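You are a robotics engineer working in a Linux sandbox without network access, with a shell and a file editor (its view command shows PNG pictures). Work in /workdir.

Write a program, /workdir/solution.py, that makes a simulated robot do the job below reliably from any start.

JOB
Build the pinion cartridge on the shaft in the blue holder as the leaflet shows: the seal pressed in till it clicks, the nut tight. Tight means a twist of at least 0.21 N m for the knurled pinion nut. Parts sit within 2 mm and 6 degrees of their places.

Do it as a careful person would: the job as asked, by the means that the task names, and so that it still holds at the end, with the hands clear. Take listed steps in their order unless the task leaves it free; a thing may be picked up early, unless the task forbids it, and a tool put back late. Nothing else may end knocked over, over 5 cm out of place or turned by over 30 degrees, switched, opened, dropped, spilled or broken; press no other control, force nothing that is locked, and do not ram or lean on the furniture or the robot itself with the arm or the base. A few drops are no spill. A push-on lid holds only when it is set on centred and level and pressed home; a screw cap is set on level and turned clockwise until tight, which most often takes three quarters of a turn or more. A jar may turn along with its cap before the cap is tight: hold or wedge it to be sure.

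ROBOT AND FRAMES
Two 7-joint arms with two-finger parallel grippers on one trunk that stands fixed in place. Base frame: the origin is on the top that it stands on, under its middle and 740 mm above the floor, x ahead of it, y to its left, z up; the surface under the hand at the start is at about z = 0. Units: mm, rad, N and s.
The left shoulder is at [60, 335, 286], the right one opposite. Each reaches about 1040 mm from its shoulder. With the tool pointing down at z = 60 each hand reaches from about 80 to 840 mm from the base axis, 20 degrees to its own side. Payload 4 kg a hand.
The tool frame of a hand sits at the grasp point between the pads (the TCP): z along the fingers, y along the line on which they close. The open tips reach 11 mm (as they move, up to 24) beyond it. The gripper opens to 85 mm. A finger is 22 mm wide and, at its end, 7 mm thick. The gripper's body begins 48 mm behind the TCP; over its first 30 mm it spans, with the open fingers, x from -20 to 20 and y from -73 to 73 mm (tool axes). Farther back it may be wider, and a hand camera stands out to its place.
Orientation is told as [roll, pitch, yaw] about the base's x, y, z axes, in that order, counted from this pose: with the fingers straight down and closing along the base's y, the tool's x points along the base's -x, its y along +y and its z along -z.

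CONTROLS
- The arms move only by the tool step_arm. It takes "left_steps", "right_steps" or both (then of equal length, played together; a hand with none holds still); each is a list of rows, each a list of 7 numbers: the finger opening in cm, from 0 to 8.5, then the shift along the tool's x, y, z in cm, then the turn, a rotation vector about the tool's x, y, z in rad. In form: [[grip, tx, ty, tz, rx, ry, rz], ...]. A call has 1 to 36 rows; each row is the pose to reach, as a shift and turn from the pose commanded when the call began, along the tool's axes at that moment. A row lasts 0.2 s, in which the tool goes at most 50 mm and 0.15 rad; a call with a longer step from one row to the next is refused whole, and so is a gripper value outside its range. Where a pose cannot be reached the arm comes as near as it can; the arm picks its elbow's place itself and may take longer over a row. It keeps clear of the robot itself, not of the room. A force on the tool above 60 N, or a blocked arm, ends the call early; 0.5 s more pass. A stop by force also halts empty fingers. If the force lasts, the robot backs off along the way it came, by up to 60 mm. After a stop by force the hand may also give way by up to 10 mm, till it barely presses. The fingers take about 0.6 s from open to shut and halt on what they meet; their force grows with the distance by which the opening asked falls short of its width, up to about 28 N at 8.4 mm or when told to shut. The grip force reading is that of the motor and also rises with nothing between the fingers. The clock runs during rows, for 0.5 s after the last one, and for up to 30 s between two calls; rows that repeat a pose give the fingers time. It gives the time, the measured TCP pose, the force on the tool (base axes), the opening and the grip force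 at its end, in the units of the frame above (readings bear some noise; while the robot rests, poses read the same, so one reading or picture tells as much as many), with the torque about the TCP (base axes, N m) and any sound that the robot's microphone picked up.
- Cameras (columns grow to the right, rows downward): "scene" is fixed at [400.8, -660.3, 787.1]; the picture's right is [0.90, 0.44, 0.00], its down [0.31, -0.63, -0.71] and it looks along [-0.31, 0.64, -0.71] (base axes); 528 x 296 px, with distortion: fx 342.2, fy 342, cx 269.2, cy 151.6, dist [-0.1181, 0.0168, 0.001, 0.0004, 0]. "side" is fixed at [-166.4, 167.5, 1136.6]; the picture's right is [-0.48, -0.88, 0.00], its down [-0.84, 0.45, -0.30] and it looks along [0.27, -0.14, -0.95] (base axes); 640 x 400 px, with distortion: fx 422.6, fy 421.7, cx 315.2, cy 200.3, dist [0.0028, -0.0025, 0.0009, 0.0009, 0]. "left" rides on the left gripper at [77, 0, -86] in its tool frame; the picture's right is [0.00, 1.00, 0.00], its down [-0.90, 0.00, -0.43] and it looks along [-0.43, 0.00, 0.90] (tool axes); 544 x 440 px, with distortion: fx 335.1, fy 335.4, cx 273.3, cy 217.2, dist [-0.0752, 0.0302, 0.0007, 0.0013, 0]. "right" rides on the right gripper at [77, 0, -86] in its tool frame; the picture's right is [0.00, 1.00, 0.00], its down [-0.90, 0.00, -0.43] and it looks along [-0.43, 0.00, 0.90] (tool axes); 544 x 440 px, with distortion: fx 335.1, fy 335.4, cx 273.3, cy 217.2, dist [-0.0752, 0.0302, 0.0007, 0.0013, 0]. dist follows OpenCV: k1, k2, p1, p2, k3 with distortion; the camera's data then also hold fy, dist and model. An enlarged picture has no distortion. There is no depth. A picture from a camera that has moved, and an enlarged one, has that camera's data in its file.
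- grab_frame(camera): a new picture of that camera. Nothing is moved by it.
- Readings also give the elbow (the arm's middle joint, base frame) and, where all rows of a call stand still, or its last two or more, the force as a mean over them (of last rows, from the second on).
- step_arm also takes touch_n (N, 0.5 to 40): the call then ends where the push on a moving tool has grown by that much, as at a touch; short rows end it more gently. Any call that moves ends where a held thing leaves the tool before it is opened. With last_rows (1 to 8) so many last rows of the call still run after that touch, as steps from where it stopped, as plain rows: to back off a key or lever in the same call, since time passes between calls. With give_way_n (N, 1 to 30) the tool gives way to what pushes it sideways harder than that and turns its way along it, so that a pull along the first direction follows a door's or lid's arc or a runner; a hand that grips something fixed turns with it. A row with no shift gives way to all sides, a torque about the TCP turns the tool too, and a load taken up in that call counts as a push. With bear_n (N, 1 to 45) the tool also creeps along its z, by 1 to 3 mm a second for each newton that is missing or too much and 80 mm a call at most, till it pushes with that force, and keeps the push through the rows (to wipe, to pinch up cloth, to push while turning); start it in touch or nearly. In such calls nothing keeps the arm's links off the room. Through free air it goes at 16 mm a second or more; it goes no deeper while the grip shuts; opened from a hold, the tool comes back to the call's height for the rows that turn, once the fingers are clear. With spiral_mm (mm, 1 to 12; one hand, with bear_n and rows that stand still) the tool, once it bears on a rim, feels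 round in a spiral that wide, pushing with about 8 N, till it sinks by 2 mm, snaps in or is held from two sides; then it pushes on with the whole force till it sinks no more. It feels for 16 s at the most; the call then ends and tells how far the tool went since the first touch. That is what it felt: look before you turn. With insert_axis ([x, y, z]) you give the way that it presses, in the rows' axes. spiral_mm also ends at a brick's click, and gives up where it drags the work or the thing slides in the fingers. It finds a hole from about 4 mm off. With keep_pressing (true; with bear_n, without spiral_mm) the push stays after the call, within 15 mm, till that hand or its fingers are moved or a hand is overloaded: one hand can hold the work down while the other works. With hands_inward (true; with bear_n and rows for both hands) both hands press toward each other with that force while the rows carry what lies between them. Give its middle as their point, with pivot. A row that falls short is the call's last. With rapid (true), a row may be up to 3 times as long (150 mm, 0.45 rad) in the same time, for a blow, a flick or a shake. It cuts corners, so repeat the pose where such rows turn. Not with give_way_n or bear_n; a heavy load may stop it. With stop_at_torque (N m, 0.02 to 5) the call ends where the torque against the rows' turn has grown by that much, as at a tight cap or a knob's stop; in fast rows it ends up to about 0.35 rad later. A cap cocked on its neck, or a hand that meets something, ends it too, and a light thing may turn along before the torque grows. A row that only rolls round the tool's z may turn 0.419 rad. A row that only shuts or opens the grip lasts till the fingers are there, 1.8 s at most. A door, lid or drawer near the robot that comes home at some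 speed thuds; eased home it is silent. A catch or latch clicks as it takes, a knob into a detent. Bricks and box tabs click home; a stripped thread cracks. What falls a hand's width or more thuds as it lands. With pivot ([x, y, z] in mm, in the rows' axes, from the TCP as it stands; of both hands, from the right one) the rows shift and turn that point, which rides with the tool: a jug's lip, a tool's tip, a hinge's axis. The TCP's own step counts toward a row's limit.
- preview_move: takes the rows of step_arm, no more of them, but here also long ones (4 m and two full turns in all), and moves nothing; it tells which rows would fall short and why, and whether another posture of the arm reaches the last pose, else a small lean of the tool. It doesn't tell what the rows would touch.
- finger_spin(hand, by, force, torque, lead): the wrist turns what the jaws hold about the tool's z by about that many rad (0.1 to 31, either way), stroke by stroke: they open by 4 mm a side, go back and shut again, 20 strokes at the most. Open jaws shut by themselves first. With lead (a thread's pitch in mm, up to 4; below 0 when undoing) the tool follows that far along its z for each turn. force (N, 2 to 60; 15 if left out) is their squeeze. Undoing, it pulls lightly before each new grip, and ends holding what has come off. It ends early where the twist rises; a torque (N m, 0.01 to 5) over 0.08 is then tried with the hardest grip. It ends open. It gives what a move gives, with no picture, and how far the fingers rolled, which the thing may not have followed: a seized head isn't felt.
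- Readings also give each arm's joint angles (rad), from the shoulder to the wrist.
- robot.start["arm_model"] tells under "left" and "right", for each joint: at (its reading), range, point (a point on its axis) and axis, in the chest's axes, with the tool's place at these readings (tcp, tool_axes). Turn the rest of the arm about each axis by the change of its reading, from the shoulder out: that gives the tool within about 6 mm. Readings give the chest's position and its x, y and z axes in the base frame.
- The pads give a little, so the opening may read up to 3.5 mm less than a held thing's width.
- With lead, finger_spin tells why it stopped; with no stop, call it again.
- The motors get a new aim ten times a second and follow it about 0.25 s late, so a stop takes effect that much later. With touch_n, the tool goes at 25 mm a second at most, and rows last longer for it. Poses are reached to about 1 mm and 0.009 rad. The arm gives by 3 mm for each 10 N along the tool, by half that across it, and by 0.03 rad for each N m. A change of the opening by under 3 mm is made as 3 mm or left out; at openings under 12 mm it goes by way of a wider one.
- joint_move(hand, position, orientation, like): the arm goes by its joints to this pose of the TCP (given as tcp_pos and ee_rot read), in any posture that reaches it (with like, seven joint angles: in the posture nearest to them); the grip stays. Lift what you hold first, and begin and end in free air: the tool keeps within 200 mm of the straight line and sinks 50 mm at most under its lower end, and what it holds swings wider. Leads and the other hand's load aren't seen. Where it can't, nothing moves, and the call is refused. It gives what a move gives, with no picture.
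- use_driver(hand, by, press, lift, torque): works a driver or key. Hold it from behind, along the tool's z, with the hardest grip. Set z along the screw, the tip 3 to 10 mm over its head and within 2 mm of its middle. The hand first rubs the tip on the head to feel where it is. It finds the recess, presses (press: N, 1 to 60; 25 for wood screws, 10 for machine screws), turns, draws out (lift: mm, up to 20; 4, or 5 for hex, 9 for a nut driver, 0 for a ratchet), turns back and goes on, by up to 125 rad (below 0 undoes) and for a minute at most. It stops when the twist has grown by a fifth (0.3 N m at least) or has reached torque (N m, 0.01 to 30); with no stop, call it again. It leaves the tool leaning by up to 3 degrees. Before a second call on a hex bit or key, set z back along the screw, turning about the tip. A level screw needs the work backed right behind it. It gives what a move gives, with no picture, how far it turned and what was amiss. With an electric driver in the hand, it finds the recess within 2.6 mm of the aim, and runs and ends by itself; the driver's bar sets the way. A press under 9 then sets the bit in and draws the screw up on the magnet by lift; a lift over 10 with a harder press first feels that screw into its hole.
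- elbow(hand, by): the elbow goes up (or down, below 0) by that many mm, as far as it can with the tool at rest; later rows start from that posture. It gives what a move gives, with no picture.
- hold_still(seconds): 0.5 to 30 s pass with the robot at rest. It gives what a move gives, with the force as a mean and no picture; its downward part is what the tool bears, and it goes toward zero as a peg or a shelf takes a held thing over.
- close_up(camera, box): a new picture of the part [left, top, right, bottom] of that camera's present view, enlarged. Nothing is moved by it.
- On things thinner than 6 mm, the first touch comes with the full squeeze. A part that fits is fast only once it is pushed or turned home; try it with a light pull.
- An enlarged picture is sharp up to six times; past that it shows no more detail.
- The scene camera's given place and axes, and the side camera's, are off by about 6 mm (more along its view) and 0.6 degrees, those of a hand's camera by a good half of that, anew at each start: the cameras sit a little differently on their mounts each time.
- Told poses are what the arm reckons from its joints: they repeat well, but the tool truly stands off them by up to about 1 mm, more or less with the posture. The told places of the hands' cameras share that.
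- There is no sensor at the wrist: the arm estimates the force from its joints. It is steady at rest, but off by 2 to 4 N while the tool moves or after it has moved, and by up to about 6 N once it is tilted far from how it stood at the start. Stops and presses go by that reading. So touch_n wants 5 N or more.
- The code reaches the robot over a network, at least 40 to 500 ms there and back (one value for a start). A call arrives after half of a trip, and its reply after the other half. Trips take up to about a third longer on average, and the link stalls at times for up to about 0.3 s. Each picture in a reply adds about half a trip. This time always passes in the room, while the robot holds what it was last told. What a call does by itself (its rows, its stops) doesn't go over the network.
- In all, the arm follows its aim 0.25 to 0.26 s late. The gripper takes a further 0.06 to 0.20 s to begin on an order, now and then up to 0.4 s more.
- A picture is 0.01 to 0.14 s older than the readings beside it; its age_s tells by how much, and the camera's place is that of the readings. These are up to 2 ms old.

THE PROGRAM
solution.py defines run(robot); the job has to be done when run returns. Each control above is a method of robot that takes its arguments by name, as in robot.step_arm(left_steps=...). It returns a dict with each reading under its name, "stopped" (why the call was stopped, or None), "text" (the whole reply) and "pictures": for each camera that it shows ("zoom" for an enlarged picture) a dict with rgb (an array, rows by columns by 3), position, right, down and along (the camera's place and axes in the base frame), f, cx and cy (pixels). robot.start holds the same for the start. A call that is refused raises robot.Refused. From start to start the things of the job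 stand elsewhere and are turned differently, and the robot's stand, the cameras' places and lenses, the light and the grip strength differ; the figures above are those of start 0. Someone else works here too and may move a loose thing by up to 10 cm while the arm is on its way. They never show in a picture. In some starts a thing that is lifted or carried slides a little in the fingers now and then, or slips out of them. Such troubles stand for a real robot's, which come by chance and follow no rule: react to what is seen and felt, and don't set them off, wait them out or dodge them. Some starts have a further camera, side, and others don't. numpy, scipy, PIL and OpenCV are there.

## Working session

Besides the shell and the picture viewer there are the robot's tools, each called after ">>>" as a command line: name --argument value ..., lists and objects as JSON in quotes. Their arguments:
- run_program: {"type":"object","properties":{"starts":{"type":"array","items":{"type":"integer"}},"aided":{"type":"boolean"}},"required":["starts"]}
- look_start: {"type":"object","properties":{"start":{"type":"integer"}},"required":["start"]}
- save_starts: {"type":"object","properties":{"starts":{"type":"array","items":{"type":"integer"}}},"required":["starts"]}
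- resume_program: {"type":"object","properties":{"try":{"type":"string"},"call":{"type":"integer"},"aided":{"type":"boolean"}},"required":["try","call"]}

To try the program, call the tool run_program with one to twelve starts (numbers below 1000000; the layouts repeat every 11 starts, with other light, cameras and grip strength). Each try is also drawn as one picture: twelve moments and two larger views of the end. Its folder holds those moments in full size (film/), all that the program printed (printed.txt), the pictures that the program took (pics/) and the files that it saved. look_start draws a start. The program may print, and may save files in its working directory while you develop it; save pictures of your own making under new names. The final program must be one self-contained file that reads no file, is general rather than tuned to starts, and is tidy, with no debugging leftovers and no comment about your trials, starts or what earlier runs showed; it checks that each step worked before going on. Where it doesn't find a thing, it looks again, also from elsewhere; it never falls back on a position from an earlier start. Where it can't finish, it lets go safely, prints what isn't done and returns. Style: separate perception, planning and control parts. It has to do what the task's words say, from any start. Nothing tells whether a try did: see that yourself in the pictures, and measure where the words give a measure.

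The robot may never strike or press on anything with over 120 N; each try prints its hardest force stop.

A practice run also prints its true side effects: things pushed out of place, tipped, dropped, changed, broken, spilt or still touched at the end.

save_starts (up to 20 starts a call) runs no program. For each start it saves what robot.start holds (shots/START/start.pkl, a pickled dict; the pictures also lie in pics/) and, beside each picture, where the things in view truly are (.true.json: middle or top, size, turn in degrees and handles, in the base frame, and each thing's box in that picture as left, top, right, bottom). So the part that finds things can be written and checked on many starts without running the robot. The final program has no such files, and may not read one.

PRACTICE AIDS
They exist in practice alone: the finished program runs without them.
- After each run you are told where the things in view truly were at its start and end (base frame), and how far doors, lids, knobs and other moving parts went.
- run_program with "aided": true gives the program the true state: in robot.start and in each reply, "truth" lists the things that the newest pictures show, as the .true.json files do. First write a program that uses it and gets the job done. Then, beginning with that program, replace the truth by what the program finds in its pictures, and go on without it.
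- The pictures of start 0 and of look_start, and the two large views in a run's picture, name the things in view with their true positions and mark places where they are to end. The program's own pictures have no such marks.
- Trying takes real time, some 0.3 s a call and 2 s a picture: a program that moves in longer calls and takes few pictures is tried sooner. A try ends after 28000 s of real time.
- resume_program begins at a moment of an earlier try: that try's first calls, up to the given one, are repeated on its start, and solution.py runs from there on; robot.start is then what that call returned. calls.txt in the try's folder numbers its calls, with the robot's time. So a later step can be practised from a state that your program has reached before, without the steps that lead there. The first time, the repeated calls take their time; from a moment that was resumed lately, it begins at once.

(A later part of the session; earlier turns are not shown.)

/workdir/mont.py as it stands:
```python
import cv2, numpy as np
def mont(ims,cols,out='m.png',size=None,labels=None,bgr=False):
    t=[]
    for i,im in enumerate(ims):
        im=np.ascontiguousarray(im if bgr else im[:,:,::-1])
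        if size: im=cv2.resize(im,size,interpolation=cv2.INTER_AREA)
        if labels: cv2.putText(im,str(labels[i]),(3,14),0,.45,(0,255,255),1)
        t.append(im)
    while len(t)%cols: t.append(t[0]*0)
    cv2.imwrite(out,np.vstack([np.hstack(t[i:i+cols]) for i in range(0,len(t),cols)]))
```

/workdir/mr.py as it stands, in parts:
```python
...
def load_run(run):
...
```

```bash
cd /workdir && cat src/kin.py src/dbg.py build.py ed.py lg.py mr.py; ls; ls runs | tail -15
```

```text
import numpy as np
from scipy.spatial.transform import Rotation
HANDS = ('left', 'right')
UP = np.array([0., 0., 1.])
TOOL_DOWN = np.diag([-1., 1., -1.])


def rot(vector):
    return Rotation.from_rotvec(vector).as_matrix()


def rotvec(matrix):
    return Rotation.from_matrix(matrix).as_rotvec()


def from_rpy(angles):
    return Rotation.from_euler('xyz', angles).as_matrix() @ TOOL_DOWN


def to_rpy(axes):
    return Rotation.from_matrix(axes @ TOOL_DOWN.T).as_euler('xyz')


def tool_axes(yaw, lean=0.0):
    """Fingers down, leaning about their closing line; a positive lean lifts the camera's side."""
    return rot([0, 0, yaw]) @ TOOL_DOWN @ rot([0, lean, 0])


def wrap(angle, period=2 * np.pi):
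    return (angle + period / 2) % period - period / 2


def unit(vector):
    return vector / np.linalg.norm(vector, axis=-1, keepdims=True)


class Kinematics:
    """One arm as a product of turns about its joint axes; all methods take batches."""

    def __init__(self, model, chest):
        turn, shift = np.eye(3), np.array(chest, float)
        points, axes = [], []
        for axis, point, reading in zip(model['axis'], model['point'], model['at']):
            axis, point = unit(np.array(axis)), np.array(point)
            points.append(turn @ point + shift)
            axes.append(turn @ axis)
            back = rot(-reading * axis)
            shift, turn = shift + turn @ (point - back @ point), turn @ back
        self.points, self.axes = np.array(points), np.array(axes)
        self.tcp = turn @ model['tcp'] + shift
        self.tool = Rotation.from_matrix(turn @ np.array(model['tool_axes']).T).as_matrix()
        self.low, self.high = np.array(model['range']).T
        self.signs = np.sign(self.axes.sum(1))
        self.cross = np.array([np.cross(np.eye(3), axis) for axis in self.axes])
        self.shoulder = np.append(self.points[0, :2], self.points[1, 2])
        self.upper, self.fore = np.diff(self.points[1::2, 2])
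        self.hand = self.tcp[2] - self.points[5, 2]

    def forward(self, q):
        """Joint places (n, 7, 3), joint axes (n, 7, 3), TCP (n, 3) and tool axes (n, 3, 3)."""
        q = np.atleast_2d(q)
        turn, shift = np.tile(np.eye(3), (len(q), 1, 1)), np.zeros((len(q), 3))
        places, axes = np.empty((2, len(q), 7, 3))
        for j, (point, cross) in enumerate(zip(self.points, self.cross)):
            places[:, j], axes[:, j] = turn @ point + shift, turn @ self.axes[j]
            angle = q[:, j, None, None]
            turn = turn @ (np.eye(3) + np.sin(angle) * cross + (1 - np.cos(angle)) * (cross @ cross))
            shift = places[:, j] - turn @ point
        return places, axes, turn @ self.tcp + shift, turn @ self.tool

    def solve(self, q, tcp, axes, rounds=4):
        """Postures near q for the poses given, and how many mm each one misses by."""
        q = np.array(np.atleast_2d(q))
        for done in range(rounds + 1):
            places, joint_axes, at, turned = self.forward(q)
            twist = np.cross(turned, axes + 0 * turned, axis=1).sum(2) / 2
            error = np.concatenate([tcp - at, 300 * twist], 1)
            if done == rounds:
                return q, np.linalg.norm(error, axis=1)
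            jac = np.concatenate([np.cross(joint_axes, at[:, None] - places), 300 * joint_axes], 2)
            gram = jac.transpose(0, 2, 1) @ jac + 25 * np.eye(6)
            q += np.clip((jac @ np.linalg.solve(gram, error[..., None]))[..., 0], -0.4, 0.4)

    def seeds(self, tcp, axes, swivel, flip_wrist):
        """Closed-form postures that leave out the small sideways offsets of the links."""
        reach = tcp - self.hand * axes[:, :, 2] - self.shoulder
        length = np.clip(np.linalg.norm(reach, axis=1), 150, self.upper + self.fore - 0.5)
        along = unit(reach)
        side = unit(np.cross(UP, along))
        out = np.cos(swivel)[:, None] * np.cross(along, side) + np.sin(swivel)[:, None] * side
        lift = np.arccos((self.upper ** 2 + length ** 2 - self.fore ** 2) / (2 * self.upper * length))
        bend = np.arccos((length ** 2 - self.upper ** 2 - self.fore ** 2) / (2 * self.upper * self.fore))
        z = np.cos(lift)[:, None] * along + np.sin(lift)[:, None] * out
        y = np.cross(out, along)
        upper = np.stack([np.cross(y, z), y, z], 2)
        wrist = (upper @ rot(bend[:, None] * [0, 1, 0])).transpose(0, 2, 1) @ axes @ self.tool.T

        def zyz(m, flip):
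            sign = 1 - 2 * flip
            return [np.arctan2(sign * m[:, 1, 2], sign * m[:, 0, 2]), sign * np.arccos(np.clip(m[:, 2, 2], -1, 1)),
                    np.arctan2(sign * m[:, 2, 1], -sign * m[:, 2, 0])]
        return np.stack(zyz(upper, 0) + [bend] + zyz(wrist, flip_wrist), 1) * self.signs

    def slack(self, q):
        """Angle left to the nearest joint limit."""
        return np.minimum(q - self.low, self.high - q).min(-1)
import pickle
import time
import re
import os
import sys
from control import *
LOG = open('log.txt', 'a', buffering=1)
RESUME = None
NAMES = dict(zip(LEAFLET_ORDER, ['brass depth shim', 'large bearing cone', 'large bearing cup', 'black spacer sleeve', 'red bearing cage', 'small bearing cup', 'small bearing cone', 'black oil slinger', 'green oil seal', 'splined drive flange', 'pinion washer', 'knurled pinion nut']))


def log(*a):
    print(*[np.round(x, 3 if x.size == 6 else 2).tolist() if isinstance(x, np.ndarray) else (round(float(x), 3) if isinstance(x, (float, np.floating)) else x) for x in a], file=LOG)


def caller_tag():
    f, names, part = sys._getframe(2), [], None
    while f:
        if f.f_code.co_name not in ('picture', 'look'):
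            names.append(f.f_code.co_name)
        if part is None and f.f_code.co_name != 'scan' and isinstance(f.f_locals.get('part'), Part):
            part = f.f_locals['part']
        f = f.f_back
    return names[0] + (' ' + part.name if part else '')


class Spy:
    """Logs every call."""
    def __init__(self, robot):
        self.r, self.start, self.Refused, self.truth, self.n, self.last = robot, robot.start, robot.Refused, {}, 0, robot.start
        self.note(robot.start)

    def note(self, r):
        for t in r.get('truth') or []:
            self.truth[t['name']] = t

    def __getattr__(self, name):
        def f(**k):
            self.n += 1
            try:
                r = getattr(self.r, name)(**k)
            except self.Refused as e:
                log(self.n, name, 'REFUSED', e)
                raise
            self.note(r)
            if 'left_tcp_pos' in r:
                self.last = r
                h = k.get('hand') or ('left' if 'left_steps' in k else 'right')
                o = {a: b for a, b in k.items() if not a.endswith('_steps') and a not in ('hand', 'position', 'orientation', 'like')}
                snd = [l for l in r['text'].split('\n') if not re.match(r'(left|right|time_s|chest|truth)', l)]
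                log('  ', self.n, name, h, o or '', 't', r['time_s'], r[h + '_tcp_pos'], r[h + '_ee_rot'], 'F', r[h + '_ft_force'], 'w', r[h + '_gripper_width'], r[h + '_grip_force'], ' | '.join(snd)[:400])
            else:
                tag = caller_tag()
                for cam, p in r.get('pictures', {}).items():
                    p = dict(p, tag=tag, camera=k['camera'], truth=r.get('truth'), reading={a: b for a, b in self.last.items() if a.startswith(('left', 'right', 'time'))})
                    p['rgb'] = None
                    pickle.dump(p, open(f'v{self.n:03d}.pkl', 'wb'))
                    t = [t for t in r.get('truth') or [] for q, n in NAMES.items() if n == t['name'] and tag.endswith(' ' + q.name)]
                    log('  ', self.n, name, k, tag)
                    if t:
                        log('    truth', self.n, [t[0][a] for a in ('centre', 'yaw', 'tilt', 'foot_top_z')])
            return r
        return f


def spy(robot):
    if RESUME:
        ck = pickle.load(open(RESUME, 'rb'))
        robot.start = {**ck['start'], **{k: v for k, v in robot.start.items() if k != 'pictures'}}
    return Spy(robot)


def checkpoint(job, robot, steps):
    b = job.bench
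    named = lambda d: {p.name: f for p, f in d.items()}
    k = 16 - len(steps)
    pickle.dump(dict(n=robot.n, left=len(steps) - 1, start=robot.start, tip=b.tip, phase=b.phase, hy=b.holder_yaw, places=named(b.places), first=named(b.first_places), last=named(b.last_places), fitted=[p.name for p in b.fitted], mounts=job.scout.mounts, room=job.planner.room, strip=job.planner.strip), open(f'ck_{k}.pk', 'wb'))
    log('===== DONE', steps[0][0], 'ck', k, 'call', robot.n, 't', robot.last['time_s'], 'cpu', round(time.process_time()))


def resume(job, robot, steps):
    if not RESUME:
        return steps
    ck, b, pl = pickle.load(open(RESUME, 'rb')), job.bench, job.planner
    robot.n = ck['n']
    by = {p.name: p for p in LEAFLET_ORDER}
    b.tip, b.phase, b.holder_yaw = ck['tip'], ck['phase'], ck['hy']
    b.places, b.first_places, b.last_places = ({by[n]: f for n, f in ck[k].items()} for k in ('places', 'first', 'last'))
    b.fitted = [by[n] for n in ck['fitted']]
    job.scout.mounts, pl.room, pl.strip, pl.floor = ck['mounts'], ck['room'], ck['strip'], 0
    b.update()
    return steps[-ck['left']:]


def nut_truth(job):
    r = job.scout.robot
    if not r.truth:
        return ''
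    r.grab_frame(camera=min(job.arms.values(), key=lambda a: np.linalg.norm(a.tcp - job.bench.tip)).hand)
    return [r.truth[n][k] for n, k in ((NAMES[NUT], 'yaw'), (NAMES[NUT], 'foot_top_z'), ('pinion shaft', 'yaw'))]
"""python3 build.py [dbg [checkpoint]]"""
import sys,re
def build(dbg=False,resume=None,extra=()):
    names='kin parts plan bench tactics control vision'.split()+['dbg']*dbg+['scout','job']+list(extra)
    imports=[];body=[]
    for n in names:
        t=open(f'src/{n}.py').read()
        rest=[]
        for l in t.split('\n'):
            if re.match(r'from (kin|plan|control|parts|vision|scout|job|dbg|bench|tactics) import',l): continue
            if l.endswith('# dbg') and not dbg: continue
            if re.match(r'(import|from) \S+',l):
                if l not in imports: imports.append(l)
            else: rest.append(l)
        body.append('\n'.join(rest).strip('\n'))
    t='\n'.join(imports)+'\n\n'+'\n\n\n'.join(body)+'\n'
    return t.replace('RESUME = None','RESUME = %r'%resume) if resume else t
if __name__=='__main__':
    a=sys.argv[1:]
    open('solution.py','w').write(build(bool(a),a[1] if len(a)>1 and a[1] else None,a[2:]))
def sub(f,pairs):
    t=open('/workdir/src/%s.py'%f).read()
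    for a,b in pairs:
        if isinstance(a,tuple):
            i=t.index(a[0]); j=t.index(a[1],i) if a[1] else len(t)
            t=t[:i]+b+t[j:]
        else:
            assert t.count(a)==1,(f,a,t.count(a))
            t=t.replace(a,b)
    open('/workdir/src/%s.py'%f,'w').write(t)
import sys,re,glob
r,_,s=sys.argv[1].partition('_'); f=glob.glob('runs/%03d_start%s/log.txt'%(int(r),s or '*'))[0]; a=sys.argv[2] if len(sys.argv)>2 else ''; b=sys.argv[3] if len(sys.argv)>3 and sys.argv[3] else 'ZZZZ'; calls=len(sys.argv)>4
on=False
for l in open(f):
    if not on and re.search(a,l): on=True
    elif on and re.search(b,l): break
    if on and (calls or not l.startswith('  ')) and not re.search('hold_still|close_up|grab_frame',l):
        l=re.sub(r'(\.\d\d\d)\d+',r'\1',l.rstrip()); l=re.sub(r'; the commanded pose.*?(\||$)','',l).replace('step_arm ','').replace(', ',',').replace('the force on the tool changed by as much as was asked','touch')
        print(l[:330])
import re,sys,glob,pickle,os
from mont import *
def rundir(run):
    a,_,b=str(run).partition('_')
    return glob.glob('runs/%03d_start%s'%(int(a),b or '*'))[0]
def load_run(run):
    run=rundir(run)
    out={}
    num=lambda f:int(re.search(r'\d+',os.path.basename(f)).group())
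    pics=sorted([g for g in glob.glob(run+'/pics/*.png') if num(g)>0],key=num); vs=sorted(glob.glob(run+'/v*.pkl'),key=num)
    for f,g in zip(vs[::-1],pics[::-1]):
        p=pickle.load(open(f,'rb')); p['rgb']=cv2.imread(g)[:,:,::-1].copy(); out[num(f)]=p
    out=dict(sorted(out.items()))
    return out
if __name__=='__main__':
    o=load_run(sys.argv[1]); pat=sys.argv[2] if len(sys.argv)>2 else ''
    import re
    o={n:p for n,p in o.items() if re.search(pat,'%d %s'%(n,p['tag']))}
    cols=int(sys.argv[3]) if len(sys.argv)>3 else 4; w=int(sys.argv[4]) if len(sys.argv)>4 else 408
    mont([p['rgb'] for p in o.values()],cols,size=(w,int(w*440/544)),labels=['%d %s'%(n,p['tag']) for n,p in o.items()])
base.py
build.py
ed.py
fake.py
fake2.py
fake3.py
lathe.py
ld.py
lg.py
lg.sh
log.txt
m.png
m1.png
mont.py
mr.py
old
pics
runs
shots
solution.py
src
start0
t1.py
t10.py
t11.py
t12.py
t13.py
t14.py
t15.py
t16.py
t17.py
t18.py
t19.py
t2.py
t20.py
t21.py
t22.py
t23.py
t24.py
t25.py
t26.py
t27.py
t3.py
t4.py
t5.py
t6.py
t7.py
t8.py
t9.py
vt.py
033_start112
033_start116
033_start120
034_start111
035_start121
035_start122
035_start123
035_start124
035_start125
035_start126
035_start127
035_start128
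035_start129
035_start130
035_start131
```

```bash
cd /workdir && python3 lg.py 35_127 'DONE fit the oil slinger' '' c | head -70 | cut -c1-260
```

```text
===== DONE fit the oil slinger ck 9 call 321 t 466.8 cpu 35
   322 right  t 469.2 [128.2,25.5,194.7] [-0.002,0.524,-0.523] F [-0.2,0.4,-0.1] w 70.7 0.1
   323 joint_move right  t 471.4 [195.1,193.9,126.1] [-0.003,0.524,-0.523] F [0.3,-1.2,0.0] w 70.7 0.0
   324 joint_move right  t 472.5 [195.3,194.0,76.4] [-0.002,0.524,-0.523] F [0.6,0.6,-0.8] w 70.7 0.1
pick right -0.524 0.524 0.13 [1.03,0.82,0.0,1.57,-0.7,0.9,2.08]
    truth 326 [[188.0,194.0,6.0],86.0,0,[0.0,13.0]]
loose [188.73,194.4,-1.51] 0.947 [0.980,0.910]
   327 right  t 474.9 [194.9,191.1,43.2] [-0.002,0.524,-0.523] F [0.7,-1.2,0.4] w 70.7 0.1
   328 right {'touch_n': 6.0} t 476.3 [194.9,190.8,25.9] [-0.002,0.524,-0.523] F [-0.6,-0.1,0.2] w 70.7 0.0
    truth 330 [[188.0,194.0,6.0],86.0,0,[0.0,13.0]]
loose [188.75,194.44,-1.48] 0.945 [0.980,0.910]
   331 right  t 479.1 [195.6,191.3,27.8] [0.002,0.524,-0.522] F [0.2,0.5,2.8] w 44.0 3.8
   332 right  t 481.1 [194.3,190.5,41.1] [-0.002,0.524,-0.524] F [-0.3,-0.5,-0.7] w 43.5 3.1
   333 right  t 483.1 [195.0,193.6,76.9] [0.0,0.522,-0.524] F [-0.3,-0.8,-1.1] w 43.5 3.0
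   334 joint_move right  t 485.3 [127.2,28.3,241.4] [0.004,0.52,-0.262] F [1.5,-0.5,0.0] w 43.5 3.1
   335 joint_move right  t 486.5 [127.5,28.3,191.6] [0.0,0.524,-0.262] F [-1.0,-0.5,-0.2] w 43.5 3.2
mount -0.262 0.0 [0.97,0.38,0.0,1.95,-0.57,1.07,2.25]
   336 right  t 488.3 [126.8,28.4,167.5] [0.0,0.524,-0.262] F [-0.9,-0.8,0.2] w 43.5 3.5
    truth 338 [[119.0,29.0,146.0],101.0,2,[139.0,153.0]]
held [-0.45,0.2,-1.29] [0.45,-0.12] 0.564 tip [120.16,30.36,131.96] 0.777
miss [0.87,-0.14,-0.0] 0.0
   339 right  t 491.5 [128.4,28.4,165.9] [0.0,0.524,-0.262] F [-1.2,-0.6,-0.2] w 43.5 3.3
    truth 341 [[120.0,29.0,145.0],101.0,2,[137.0,152.0]]
held [-0.92,0.13,-0.95] [0.36,-0.09] 0.555 tip [120.2,30.6,131.98] 0.922
miss [-0.21,0.18,-0.0] 0.0
   342 right {'touch_n': 6.0} t 496.6 [128.2,28.7,136.4] [-0.002,0.522,-0.262] F [-0.1,0.2,1.9] w 42.9 0.3 stopped in row 15 (right hand): touch
down 108.499 wanted 100.5 [-0.1,0.2,1.9]
   343 right  t 499.0 [127.8,28.4,165.5] [0.0,0.522,-0.262] F [0.1,0.8,-0.4] w 42.9 0.0
    truth 345 [[119.0,29.0,107.0],115.0,9,[95.0,118.0]]
held [-7.99,1.93,-4.58] [-0.02,0.03] 0.367 tip [120.04,30.59,132.05] 0.979
TROUBLE fit the oil seal it does not sit in the fingers as it should
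   346 right  t 502.4 [127.3,28.6,194.8] [0.0,0.522,-0.262] F [-0.1,-0.8,-1.6] w 42.9 0.1
   347 joint_move right  t 503.9 [127.0,28.6,246.0] [0.001,0.52,-0.262] F [0.0,0.3,0.4] w 42.9 0.0
   348 joint_move right  t 506.1 [195.0,192.3,76.4] [0.0,0.523,-0.344] F [-0.6,-0.9,1.0] w 42.9 0.1
   349 right  t 507.7 [195.2,192.0,46.4] [0.0,0.523,-0.344] F [0.0,0.0,-0.8] w 42.9 0.0
   350 right {'touch_n': 6.0} t 510.1 [195.5,192.4,24.9] [0.002,0.523,-0.344] F [0.3,0.1,0.1] w 42.9 0.1
   351 right  t 511.5 [195.4,192.2,24.5] [0.0,0.524,-0.349] F [0.7,0.4,-0.7] w 70.7 0.1
   352 right  t 512.5 [196.1,191.6,76.5] [0.0,0.521,-0.351] F [0.3,-0.7,-0.1] w 70.7 0.1
   353 right  t 514.1 [195.5,191.8,194.9] [0.0,0.521,-0.351] F [-1.5,0.0,0.1] w 70.7 0.1
   354 joint_move right  t 516.5 [195.8,193.2,76.6] [-0.002,0.525,-0.18] F [0.7,-0.1,0.3] w 70.7 0.1
pick right -0.175 0.524 0.472 [1.04,0.91,0.0,1.35,-0.54,1.14,2.22]
    truth 356 [[119.0,29.0,107.0],115.0,9,[95.0,118.0]]
loose [187.6,183.31,-0.05] 0.044 [0.050,0.039]
TROUBLE fit the oil seal it is no longer where it was
   357 right  t 519.5 [196.1,193.1,195.4] [0.0,0.522,-0.173] F [0.2,0.7,-0.4] w 70.7 0.0
   358 right  t 521.1 [195.6,193.5,194.9] [0.0,0.524,-0.173] F [0.0,0.8,-0.4] w 85.3 0.2
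   359 joint_move right  t 523.0 [256.2,214.3,288.3] [-0.004,0.316,-0.398] F [-1.2,0.8,-0.5] w 85.3 0.0
    truth 361 [[119.0,29.0,107.0],115.0,9,[95.0,118.0]]
survey right [211.64,231.57,401.72] None
    truth 362 [[119.0,29.0,107.0],115.0,9,[95.0,118.0]]
recognise [87.55,-38.83,0.0] small bearing cup 0.454 [0.419,0.509] 1.272
   363 joint_move right  t 529.0 [302.8,38.6,306.3] [-0.002,0.55,-0.065] F [0.0,0.6,1.6] w 85.3 0.0
    truth 365 [[119.0,29.0,107.0],115.0,9,[95.0,118.0]]
survey right [282.99,39.4,427.83] None
    truth 366 [[119.0,29.0,107.0],115.0,9,[95.0,118.0]]
recognise [68.53,27.57,0.0] large bearing cup 0.473 [0.360,0.600] 0.703
recognise [68.53,27.57,0.0] small bearing cup 0.578 [0.579,0.589] 0.601
   367 joint_move right  t 534.5 [94.3,192.9,302.1] [0.0,0.344,-0.042] F [0.0,0.4,0.1] w 85.3 0.0
    truth 369 [[119.0,29.0,107.0],115.0,9,[95.0,118.0]]
survey right [49.97,194.13,416.7] None
    truth 370 [[119.0,29.0,107.0],115.0,9,[95.0,118.0]]
    truth 371 [[119.0,29.0,107.0],115.0,9,[95.0,118.0]]
recognise [143.3,-25.55,0.0] small bearing cup 0.47 [0.449,0.5] 0.53
   372 left  t 540.5 [518.3,329.1,347.4] [0.002,-0.001,0.7] F [0.5,0.9,1.8] w 85.3 0.0
   373 joint_move right  t 543.0 [382.9,-17.1,501.2] [0.242,0.099,-0.627] F [-0.5,-0.9,-0.1] w 85.3 0.0
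   374 joint_move right  t 545.5 [357.3,-328.1,658.6] [0.481,-0.11,-1.37] F [-0.9,-1.2,-0.2] w 85.3 0.0
   375 joint_move left  t 549.6 [145.1,-167.8,297.1] [0.002,0.162,-0.618] F [0.3,1.7,1.2] w 85.3 0.1
    truth 377 [[119.0,29.0,107.0],115.0,9,[95.0,118.0]]
survey left [93.21,-135.31,392.45] None
    truth 378 [[119.0,29.0,107.0],115.0,9,[95.0,118.0]]Traceback (most recent call last):
  File "/workdir/lg.py", line 9, in <module>
    print(l[:330])
    ~~~~~^^^^^^^^^
BrokenPipeError: [Errno 32] Broken pipe
```

```bash
cd /workdir && for s in 121 124 125 126 127 129 130; do echo == $s; python3 lg.py 35_$s 'DONE fit the oil slinger' 'DONE press|TROUBLE' c 2>/dev/null | grep -E ' w 4[0-9]|^down|^pressed|^inspect' | sed -E 's/.*( w [0-9.]+ [0-9.]+).*/\1/' | tr '\n' ';' | cut -c1-700; echo; done; grep -h '^pressed' runs/035_start12[589]/log.txt | head -30
```

```text
== 121
 w 44.4 2.9; w 44.0 2.5; w 44.0 1.9; w 44.0 2.1; w 44.0 2.3; w 44.0 2.4; w 44.0 2.5;down 100.618 wanted 100.5 [0.2,-1.1,3.4];inspect oil seal [-0.41,0.41,-1.58] 0.985 tip [179.86,-30.35,132.0] 29.75 0.493; w 42.0 0.0; w 42.0 0.1; w 42.0 0.1; w 42.0 0.1; w 43.6 6.3;pressed 24 103.874 snap; w 41.1 0.0; w 41.1 0.0;

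== 124
 w 43.7 3.6; w 43.7 3.1; w 43.7 2.5; w 43.7 3.0; w 43.7 2.2; w 43.7 2.5; w 43.7 2.7; w 43.7 2.7;down 101.03 wanted 100.5 [-2.3,1.1,2.3];inspect oil seal [0.38,-0.19,2.2] 0.963 tip [169.91,29.3,132.0] 29.75 0.51; w 42.1 0.1; w 42.1 0.1; w 42.1 0.0; w 42.1 0.1; w 43.2 5.4;pressed 24 103.774 snap; w 42.1 0.1; w 42.1 0.1;

== 125
 w 42.1 3.8; w 42.1 3.8; w 42.1 4.2; w 42.1 3.0; w 42.1 2.9; w 42.1 3.5; w 42.1 3.5;down 100.412 wanted 100.5 [-0.3,0.8,-0.1];inspect oil seal [-0.27,-0.1,1.72] 0.799 tip [180.11,-329.92,132.0] 30.25 0.617; w 42.3 0.1; w 42.3 0.0; w 42.3 0.0; w 42.3 0.0; w 42.8 0.4; w 42.8 5.4;pressed 24 104.074 snap; w 41.2 0.1; w 41.2 0.0;

== 126
 w 43.9 3.0; w 43.5 2.6; w 43.5 2.3; w 43.5 3.5; w 43.5 2.4; w 43.5 2.8; w 43.5 2.8;down 100.538 wanted 100.5 [-0.7,-1.0,0.3];inspect oil seal [0.21,0.07,1.97] 0.937 tip [120.1,29.61,132.0] 29.75 0.472; w 42.5 0.0; w 42.5 0.1; w 42.5 0.1; w 42.5 0.0; w 43.9 4.8;pressed 24 104.074 snap; w 42.5 0.0; w 42.5 0.0;

== 127
 w 44.0 3.8; w 43.5 3.1; w 43.5 3.0; w 43.5 3.1; w 43.5 3.2; w 43.5 3.5; w 43.5 3.3; w 42.9 0.3;down 108.499 wanted 100.5 [-0.1,0.2,1.9]; w 42.9 0.0;

== 129
 w 44.4 2.8; w 44.4 2.6; w 44.4 2.7; w 44.4 2.9; w 44.4 2.6; w 44.4 3.1; w 44.4 3.0; w 42.9 0.0;down 101.417 wanted 100.5 [0.4,1.9,2.7];inspect oil seal [-1.34,-0.44,-0.98] 0.981 tip [120.07,29.94,132.0] 30.25 0.368; w 42.2 0.1; w 42.2 0.0; w 42.2 0.1; w 42.2 0.2; w 44.0 5.9;pressed 24 103.374 snap; w 42.2 0.0; w 42.2 0.1;

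== 130
 w 43.9 3.0; w 43.9 2.9; w 43.9 3.1; w 43.9 3.1; w 43.9 3.6; w 43.9 3.3; w 43.9 3.6;down 100.544 wanted 100.5 [-0.7,-0.8,0.3];inspect oil seal [-0.12,0.76,-2.02] 0.973 tip [120.73,-20.15,132.0] 29.75 0.415; w 42.3 0.1; w 42.3 0.0; w 42.3 0.0; w 42.3 0.1; w 44.4 7.0;pressed 24 103.574 snap; w 42.1 0.0; w 42.1 0.1;

pressed 8 95.962 
pressed 24 104.074 snap
pressed 8 101.262 
pressed 8 103.144 
pressed 8 102.744 
pressed 8 102.644 
pressed 8 102.644 
pressed 8 102.544 
pressed 8 102.444 
pressed 8 102.644 
pressed 8 102.467 
pressed 8 95.762 
pressed 24 103.374 snap
```

```bash
cd /workdir && python3 lg.py 35_122 'calibrated' 'TROUBLE' c 2>/dev/null| tail -16 | cut -c1-240; echo; python3 lg.py 35_123 'DONE fit the small bearing cone' 'TROUBLE' c 2>/dev/null| tail -16 | cut -c1-240; grep -h TROUBLE runs/035_start125/log.txt; cat fake3.py | head -80
```

```text
calibrated left 6 [-0.943,-0.323,3.795,-0.001,0.002,-0.001] [180.37,-429.16,132.01] 6
   49 left  t 65.9 [232.1,-379.8,233.9] [-0.002,0.702,0.787] F [-0.3,-0.2,-0.8] w 52.4 0.0
   50 joint_move left  t 67.7 [233.3,-292.6,295.4] [-0.091,0.602,0.661] F [-1.4,-0.1,-0.2] w 52.4 0.1
   51 joint_move left  t 70.6 [42.2,-110.4,82.5] [-0.002,0.525,0.253] F [-2.2,1.6,0.2] w 52.4 0.0
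pick left 0.255 0.524 2.519 [1.25,0.66,0.0,1.93,-0.81,0.76,2.29]
    truth 53 [[33.0,-110.0,16.0],-75.0,0,[15.0,16.0]]
loose [34.33,-109.67,15.53] 0.978 [0.990,0.970]
   54 left  t 73.1 [43.0,-107.4,48.8] [0.0,0.525,0.253] F [-1.1,0.7,-0.1] w 52.4 0.1
   55 left {'touch_n': 6.0} t 74.5 [42.9,-107.4,34.1] [0.0,0.525,0.253] F [-0.7,0.7,0.0] w 52.4 0.1
    truth 57 [[33.0,-110.0,16.0],-75.0,0,[15.0,16.0]]
loose [34.29,-109.76,15.88] 0.985 [0.990,0.980]
   58 left  t 77.1 [42.8,-107.3,34.1] [0.0,0.525,0.253] F [-1.9,1.1,0.1] w 20.3 0.1 stopped in row 2 (left hand): the held thing left the tool

===== DONE fit the small bearing cone ck 8 call 262 t 367.2 cpu 29
   263 left  t 369.3 [429.9,328.4,321.5] [-0.002,-0.003,0.613] F [0.7,-1.8,-0.6] w 56.8 0.1
   264 joint_move right  t 372.6 [402.3,-119.2,280.6] [-0.021,0.267,1.23] F [1.5,1.4,-0.2] w 58.7 0.0
   265 joint_move right  t 376.2 [491.3,-486.0,396.8] [-0.002,-0.002,0.195] F [1.7,2.1,-1.6] w 58.7 0.1
   266 joint_move right  t 377.4 [491.1,-485.3,346.9] [0.0,0.0,0.195] F [1.9,1.5,-0.7] w 58.7 0.1
   267 joint_move left  t 380.9 [241.7,-232.7,192.3] [-0.002,0.524,-0.159] F [-0.2,-0.3,0.3] w 56.4 0.2
   268 joint_move left  t 382.3 [241.5,-233.2,82.7] [0.0,0.524,-0.157] F [0.4,-0.6,-0.1] w 56.8 0.1
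pick left -0.155 0.524 1.602 [1.05,1.14,0.0,0.8,-0.4,1.55,2.32]
    truth 270 [[233.0,-230.0,16.0],81.0,0,[15.0,17.0]]
loose [232.74,-230.49,16.12] 0.922 [0.870,0.980]
   271 left  t 384.8 [241.0,-231.5,49.4] [0.0,0.523,-0.157] F [0.8,-0.7,1.1] w 56.4 0.1
   272 left {'touch_n': 6.0} t 386.1 [241.1,-231.3,34.1] [0.0,0.523,-0.157] F [-0.7,-0.6,1.2] w 56.4 0.0
    truth 274 [[233.0,-230.0,16.0],81.0,0,[15.0,17.0]]
loose [232.63,-230.44,15.47] 0.946 [0.910,0.980]
   275 left  t 388.6 [242.3,-232.9,38.4] [-0.007,0.52,-0.161] F [1.4,-0.7,5.5] w 24.1 0.9
TROUBLE fit the large bearing cone the large bearing cone slipped out of the fingers
TROUBLE fit the small bearing cup it sat too high and was nudged down
TROUBLE fit the drive flange the drive flange slipped out of the fingers
"""Kinematic dry run of a layout with perception patched out; dumps the planner where no route is found."""
import sys, os, types, numpy as np, time, pickle, json, glob
from fake import *
L=int(sys.argv[1]); seed=int(sys.argv[2]) if len(sys.argv)>2 else 0
r=Fake(L); T={t['name']:t for t in r.start['truth']}
for s in (L,L+11,L+22):
    for f in glob.glob(f'shots/{s}/pics/*.true.json'):
        for t in json.load(open(f))['things']: T.setdefault(t['name'],t)
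for f in glob.glob('runs/*/ck_1.pk'):
    if int(f.split('start')[1].split('/')[0])%11==L:
        ck=pickle.load(open(f,'rb')); T.setdefault('pinion shaft',dict(centre=list(ck['tip']))); CK=ck['first']; break
else: CK={}
d=f'/tmp/fake{L}_{seed}'; os.makedirs(d,exist_ok=True); os.chdir(d); os.system('rm -f *.pkl *.pk log.txt')
m=types.ModuleType('solution'); sys.modules['solution']=m; exec(compile(open('/workdir/solution.py').read(),'solution.py','exec'),m.__dict__)
m.locate=lambda view,rings,near,*a,**k: m.Sighting(np.array(near,float),np.zeros(2),1.0,np.ones(len(rings)))
m.has_tints=lambda *a: True
m.holds=lambda *a: True
m.nut_truth=lambda *a: ''
rs=np.random.default_rng(seed)
m.hole_phase=lambda *a:(0.0,1)
m.spline_phase=lambda *a:(0.0,1)
def search(self,parts,views=0):
    b=self.bench
    if b.tip is None:
        self.planner.random=np.random.default_rng(seed)
        b.note_holder(np.array(T['pinion shaft']['centre'][:2] if 'pinion shaft' in T else (170.,30.)),0.)
    for p in parts:
        if p not in b.places: b.note(p,np.array(T[m.NAMES[p]]['centre'][:2]+[p.shelf],float) if m.NAMES[p] in T else CK[p.name])
m.Scout.search=search
route=m.Planner.route; cnt=[0,0,0.]
def spied(self,hand,goal,shape,posts):
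    t=time.time(); legs=route(self,hand,goal,shape,posts); cnt[0]+=1; cnt[2]+=time.time()-t
    if legs is None:
        cnt[1]+=1; pickle.dump((self.posture,self.room,self.strip,self.floor,hand,goal,shape,posts),open(f'fail{cnt[1]}.pk','wb'))
    return legs
m.Planner.route=spied
Fake.finger_spin=lambda s,**k: dict(s.r,stopped='twist',**{'fingers rolled':0.1})
old=Fake.step_arm
Fake.step_arm=lambda s,**k: dict(old(s,**k),heard='snap')
jm=Fake.joint_move; trav=[0,0.,0.]
def joint_move(s,hand,position,orientation,like):
    trav[0]+=1; trav[1]+=np.abs(np.array(like)-s.r[hand+'_joint angles']).max(); trav[2]=max(trav[2],position[2]); return jm(s,hand,position,orientation,like)
Fake.joint_move=joint_move
m.run(r); print('L',L,'routes',cnt[0],'failed',cnt[1],'cpu',round(cnt[2]),'joint moves',trav[0],'rad',round(trav[1]),'top',round(trav[2]))
```

```bash
cd /workdir && python3 mr.py 35_127 '^(330|338|341|345) ' 2 600
```

```text
(no output)
```

View /workdir/m.png

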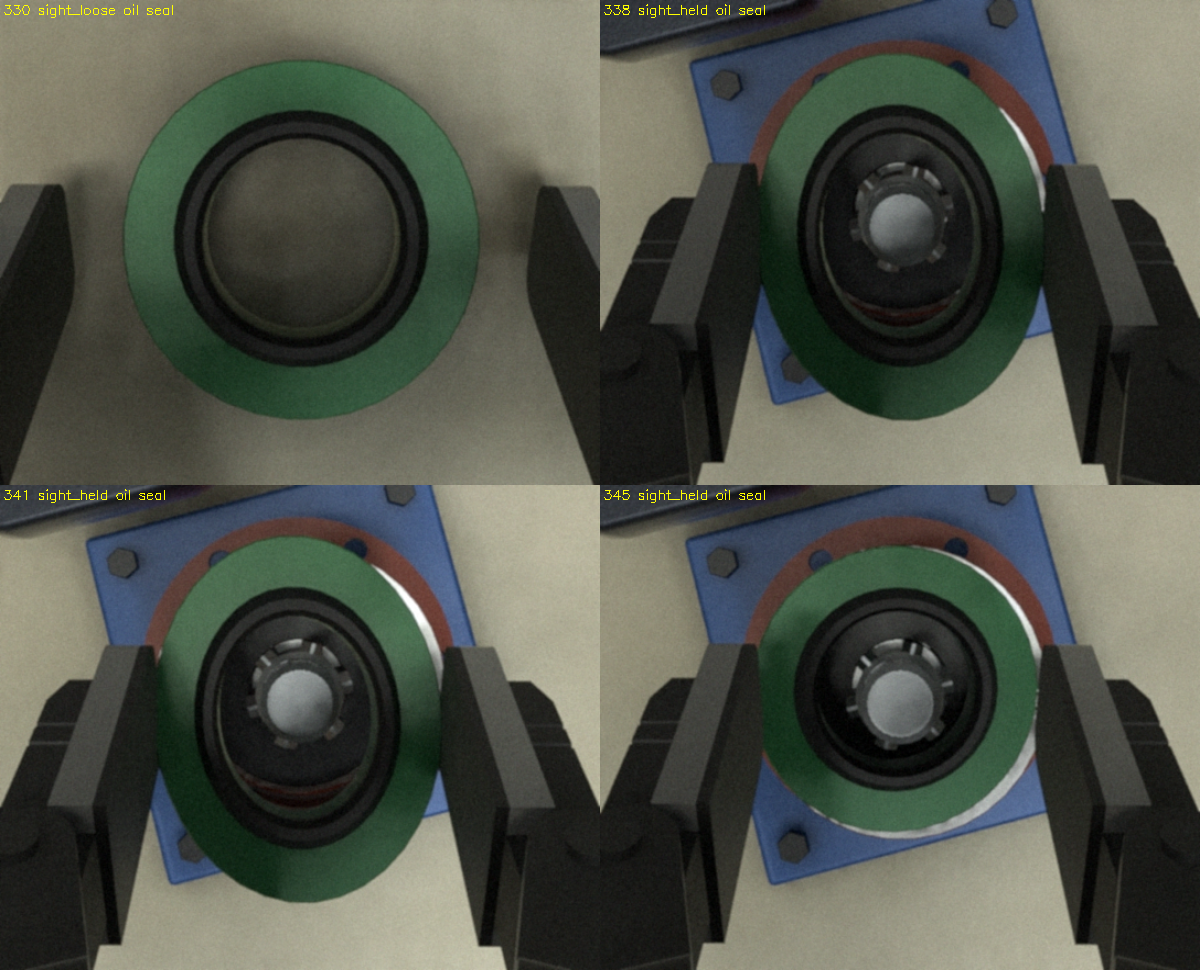

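```bash
cd /workdir && cat t25.py vt.py; python3 - <<'E'
from mr import *
ims=[];lab=[]
for s in (121,124,125,128,129,131):
    o=load_run('35_%d'%s)
    ks=[n for n,p in o.items() if p['tag']=='sight_held small bearing cup']
    ims.append(o[ks[-1]]['rgb']); lab.append('%d %d'%(s,ks[-1]))
mont(ims,3,size=(480,388),labels=lab)
E
```

```text
from vt import *
from tactics import hold_offset
for d in sorted(glob.glob('runs/035_*')+glob.glob('runs/028_*')):
    run=d[5:8]+'_'+d[-3:]
    cks=sorted(glob.glob(d+'/ck_*.pk'),key=lambda f:int(re.search(r'ck_(\d+)',f).group(1)))
    if len(cks)<6: continue
    ck=pickle.load(open(cks[-1],'rb')); o=load_run(run); ax=ck['tip']*[1,1,0]
    cg=[p for p in o.values() if p['tag']=='inspect bearing cage'][-1]
    v=view_of(cg,ck['mounts'][cg['camera']]); tip=locate(v,TIP_RINGS,ck['tip'],4,rise=.3); c=locate(v,CAGE.rings,ax+44*UP,3,rise=1)
    off=(c.foot-tip.foot)[:2]
    ns=[n for n,p in o.items() if p['tag']=='sight_held small bearing cup']; p=o[ns[-1]]
    v=view_of(p,ck['mounts'][p['camera']]); tip=locate(v,TIP_RINGS,ck['tip'],4,rise=.3); cup=locate(v,SMALL_CUP.rings,ax+101*UP,3,rise=1,sway=.02); c=locate(v,CAGE.rings[1:],ax+44*UP,2,rise=.5)
    r=[q for n,q in o.items() if q['tag']=='inspect small bearing cup'][0]
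    t=[(t['centre'][2],t['tilt']) for t in r['truth'] if t['name']=='small bearing cup']
    print(run,'via tip',(tip.foot[:2]+off-cup.foot[:2]).round(2),'direct',(c.foot-cup.foot)[:2].round(2),round(c.match,2),'|',np.hypot(*(c.foot-cup.foot)[:2]).round(2),t)
import sys; sys.path.insert(0,'/workdir/src')
from mr import *; from vision import *
def view_of(p,mount=np.zeros(6)):
    h=p['camera']
    if h not in HANDS: return View(p)
    return View(p,camera_pose(np.array(p['reading'][h+'_tcp_pos']),from_rpy(p['reading'][h+'_ee_rot']),mount))
def draw(im,v,rings,s,col=(255,0,255)):
    for r,z in rings:
        uv=v.project((r*circle(36)+z*UP)@tilted(s.tilt).T+s.foot)
        for u in uv: cv2.circle(im,(int(round(u[0]*8)),int(round(u[1]*8))),4,col,-1,cv2.LINE_AA,3)
```

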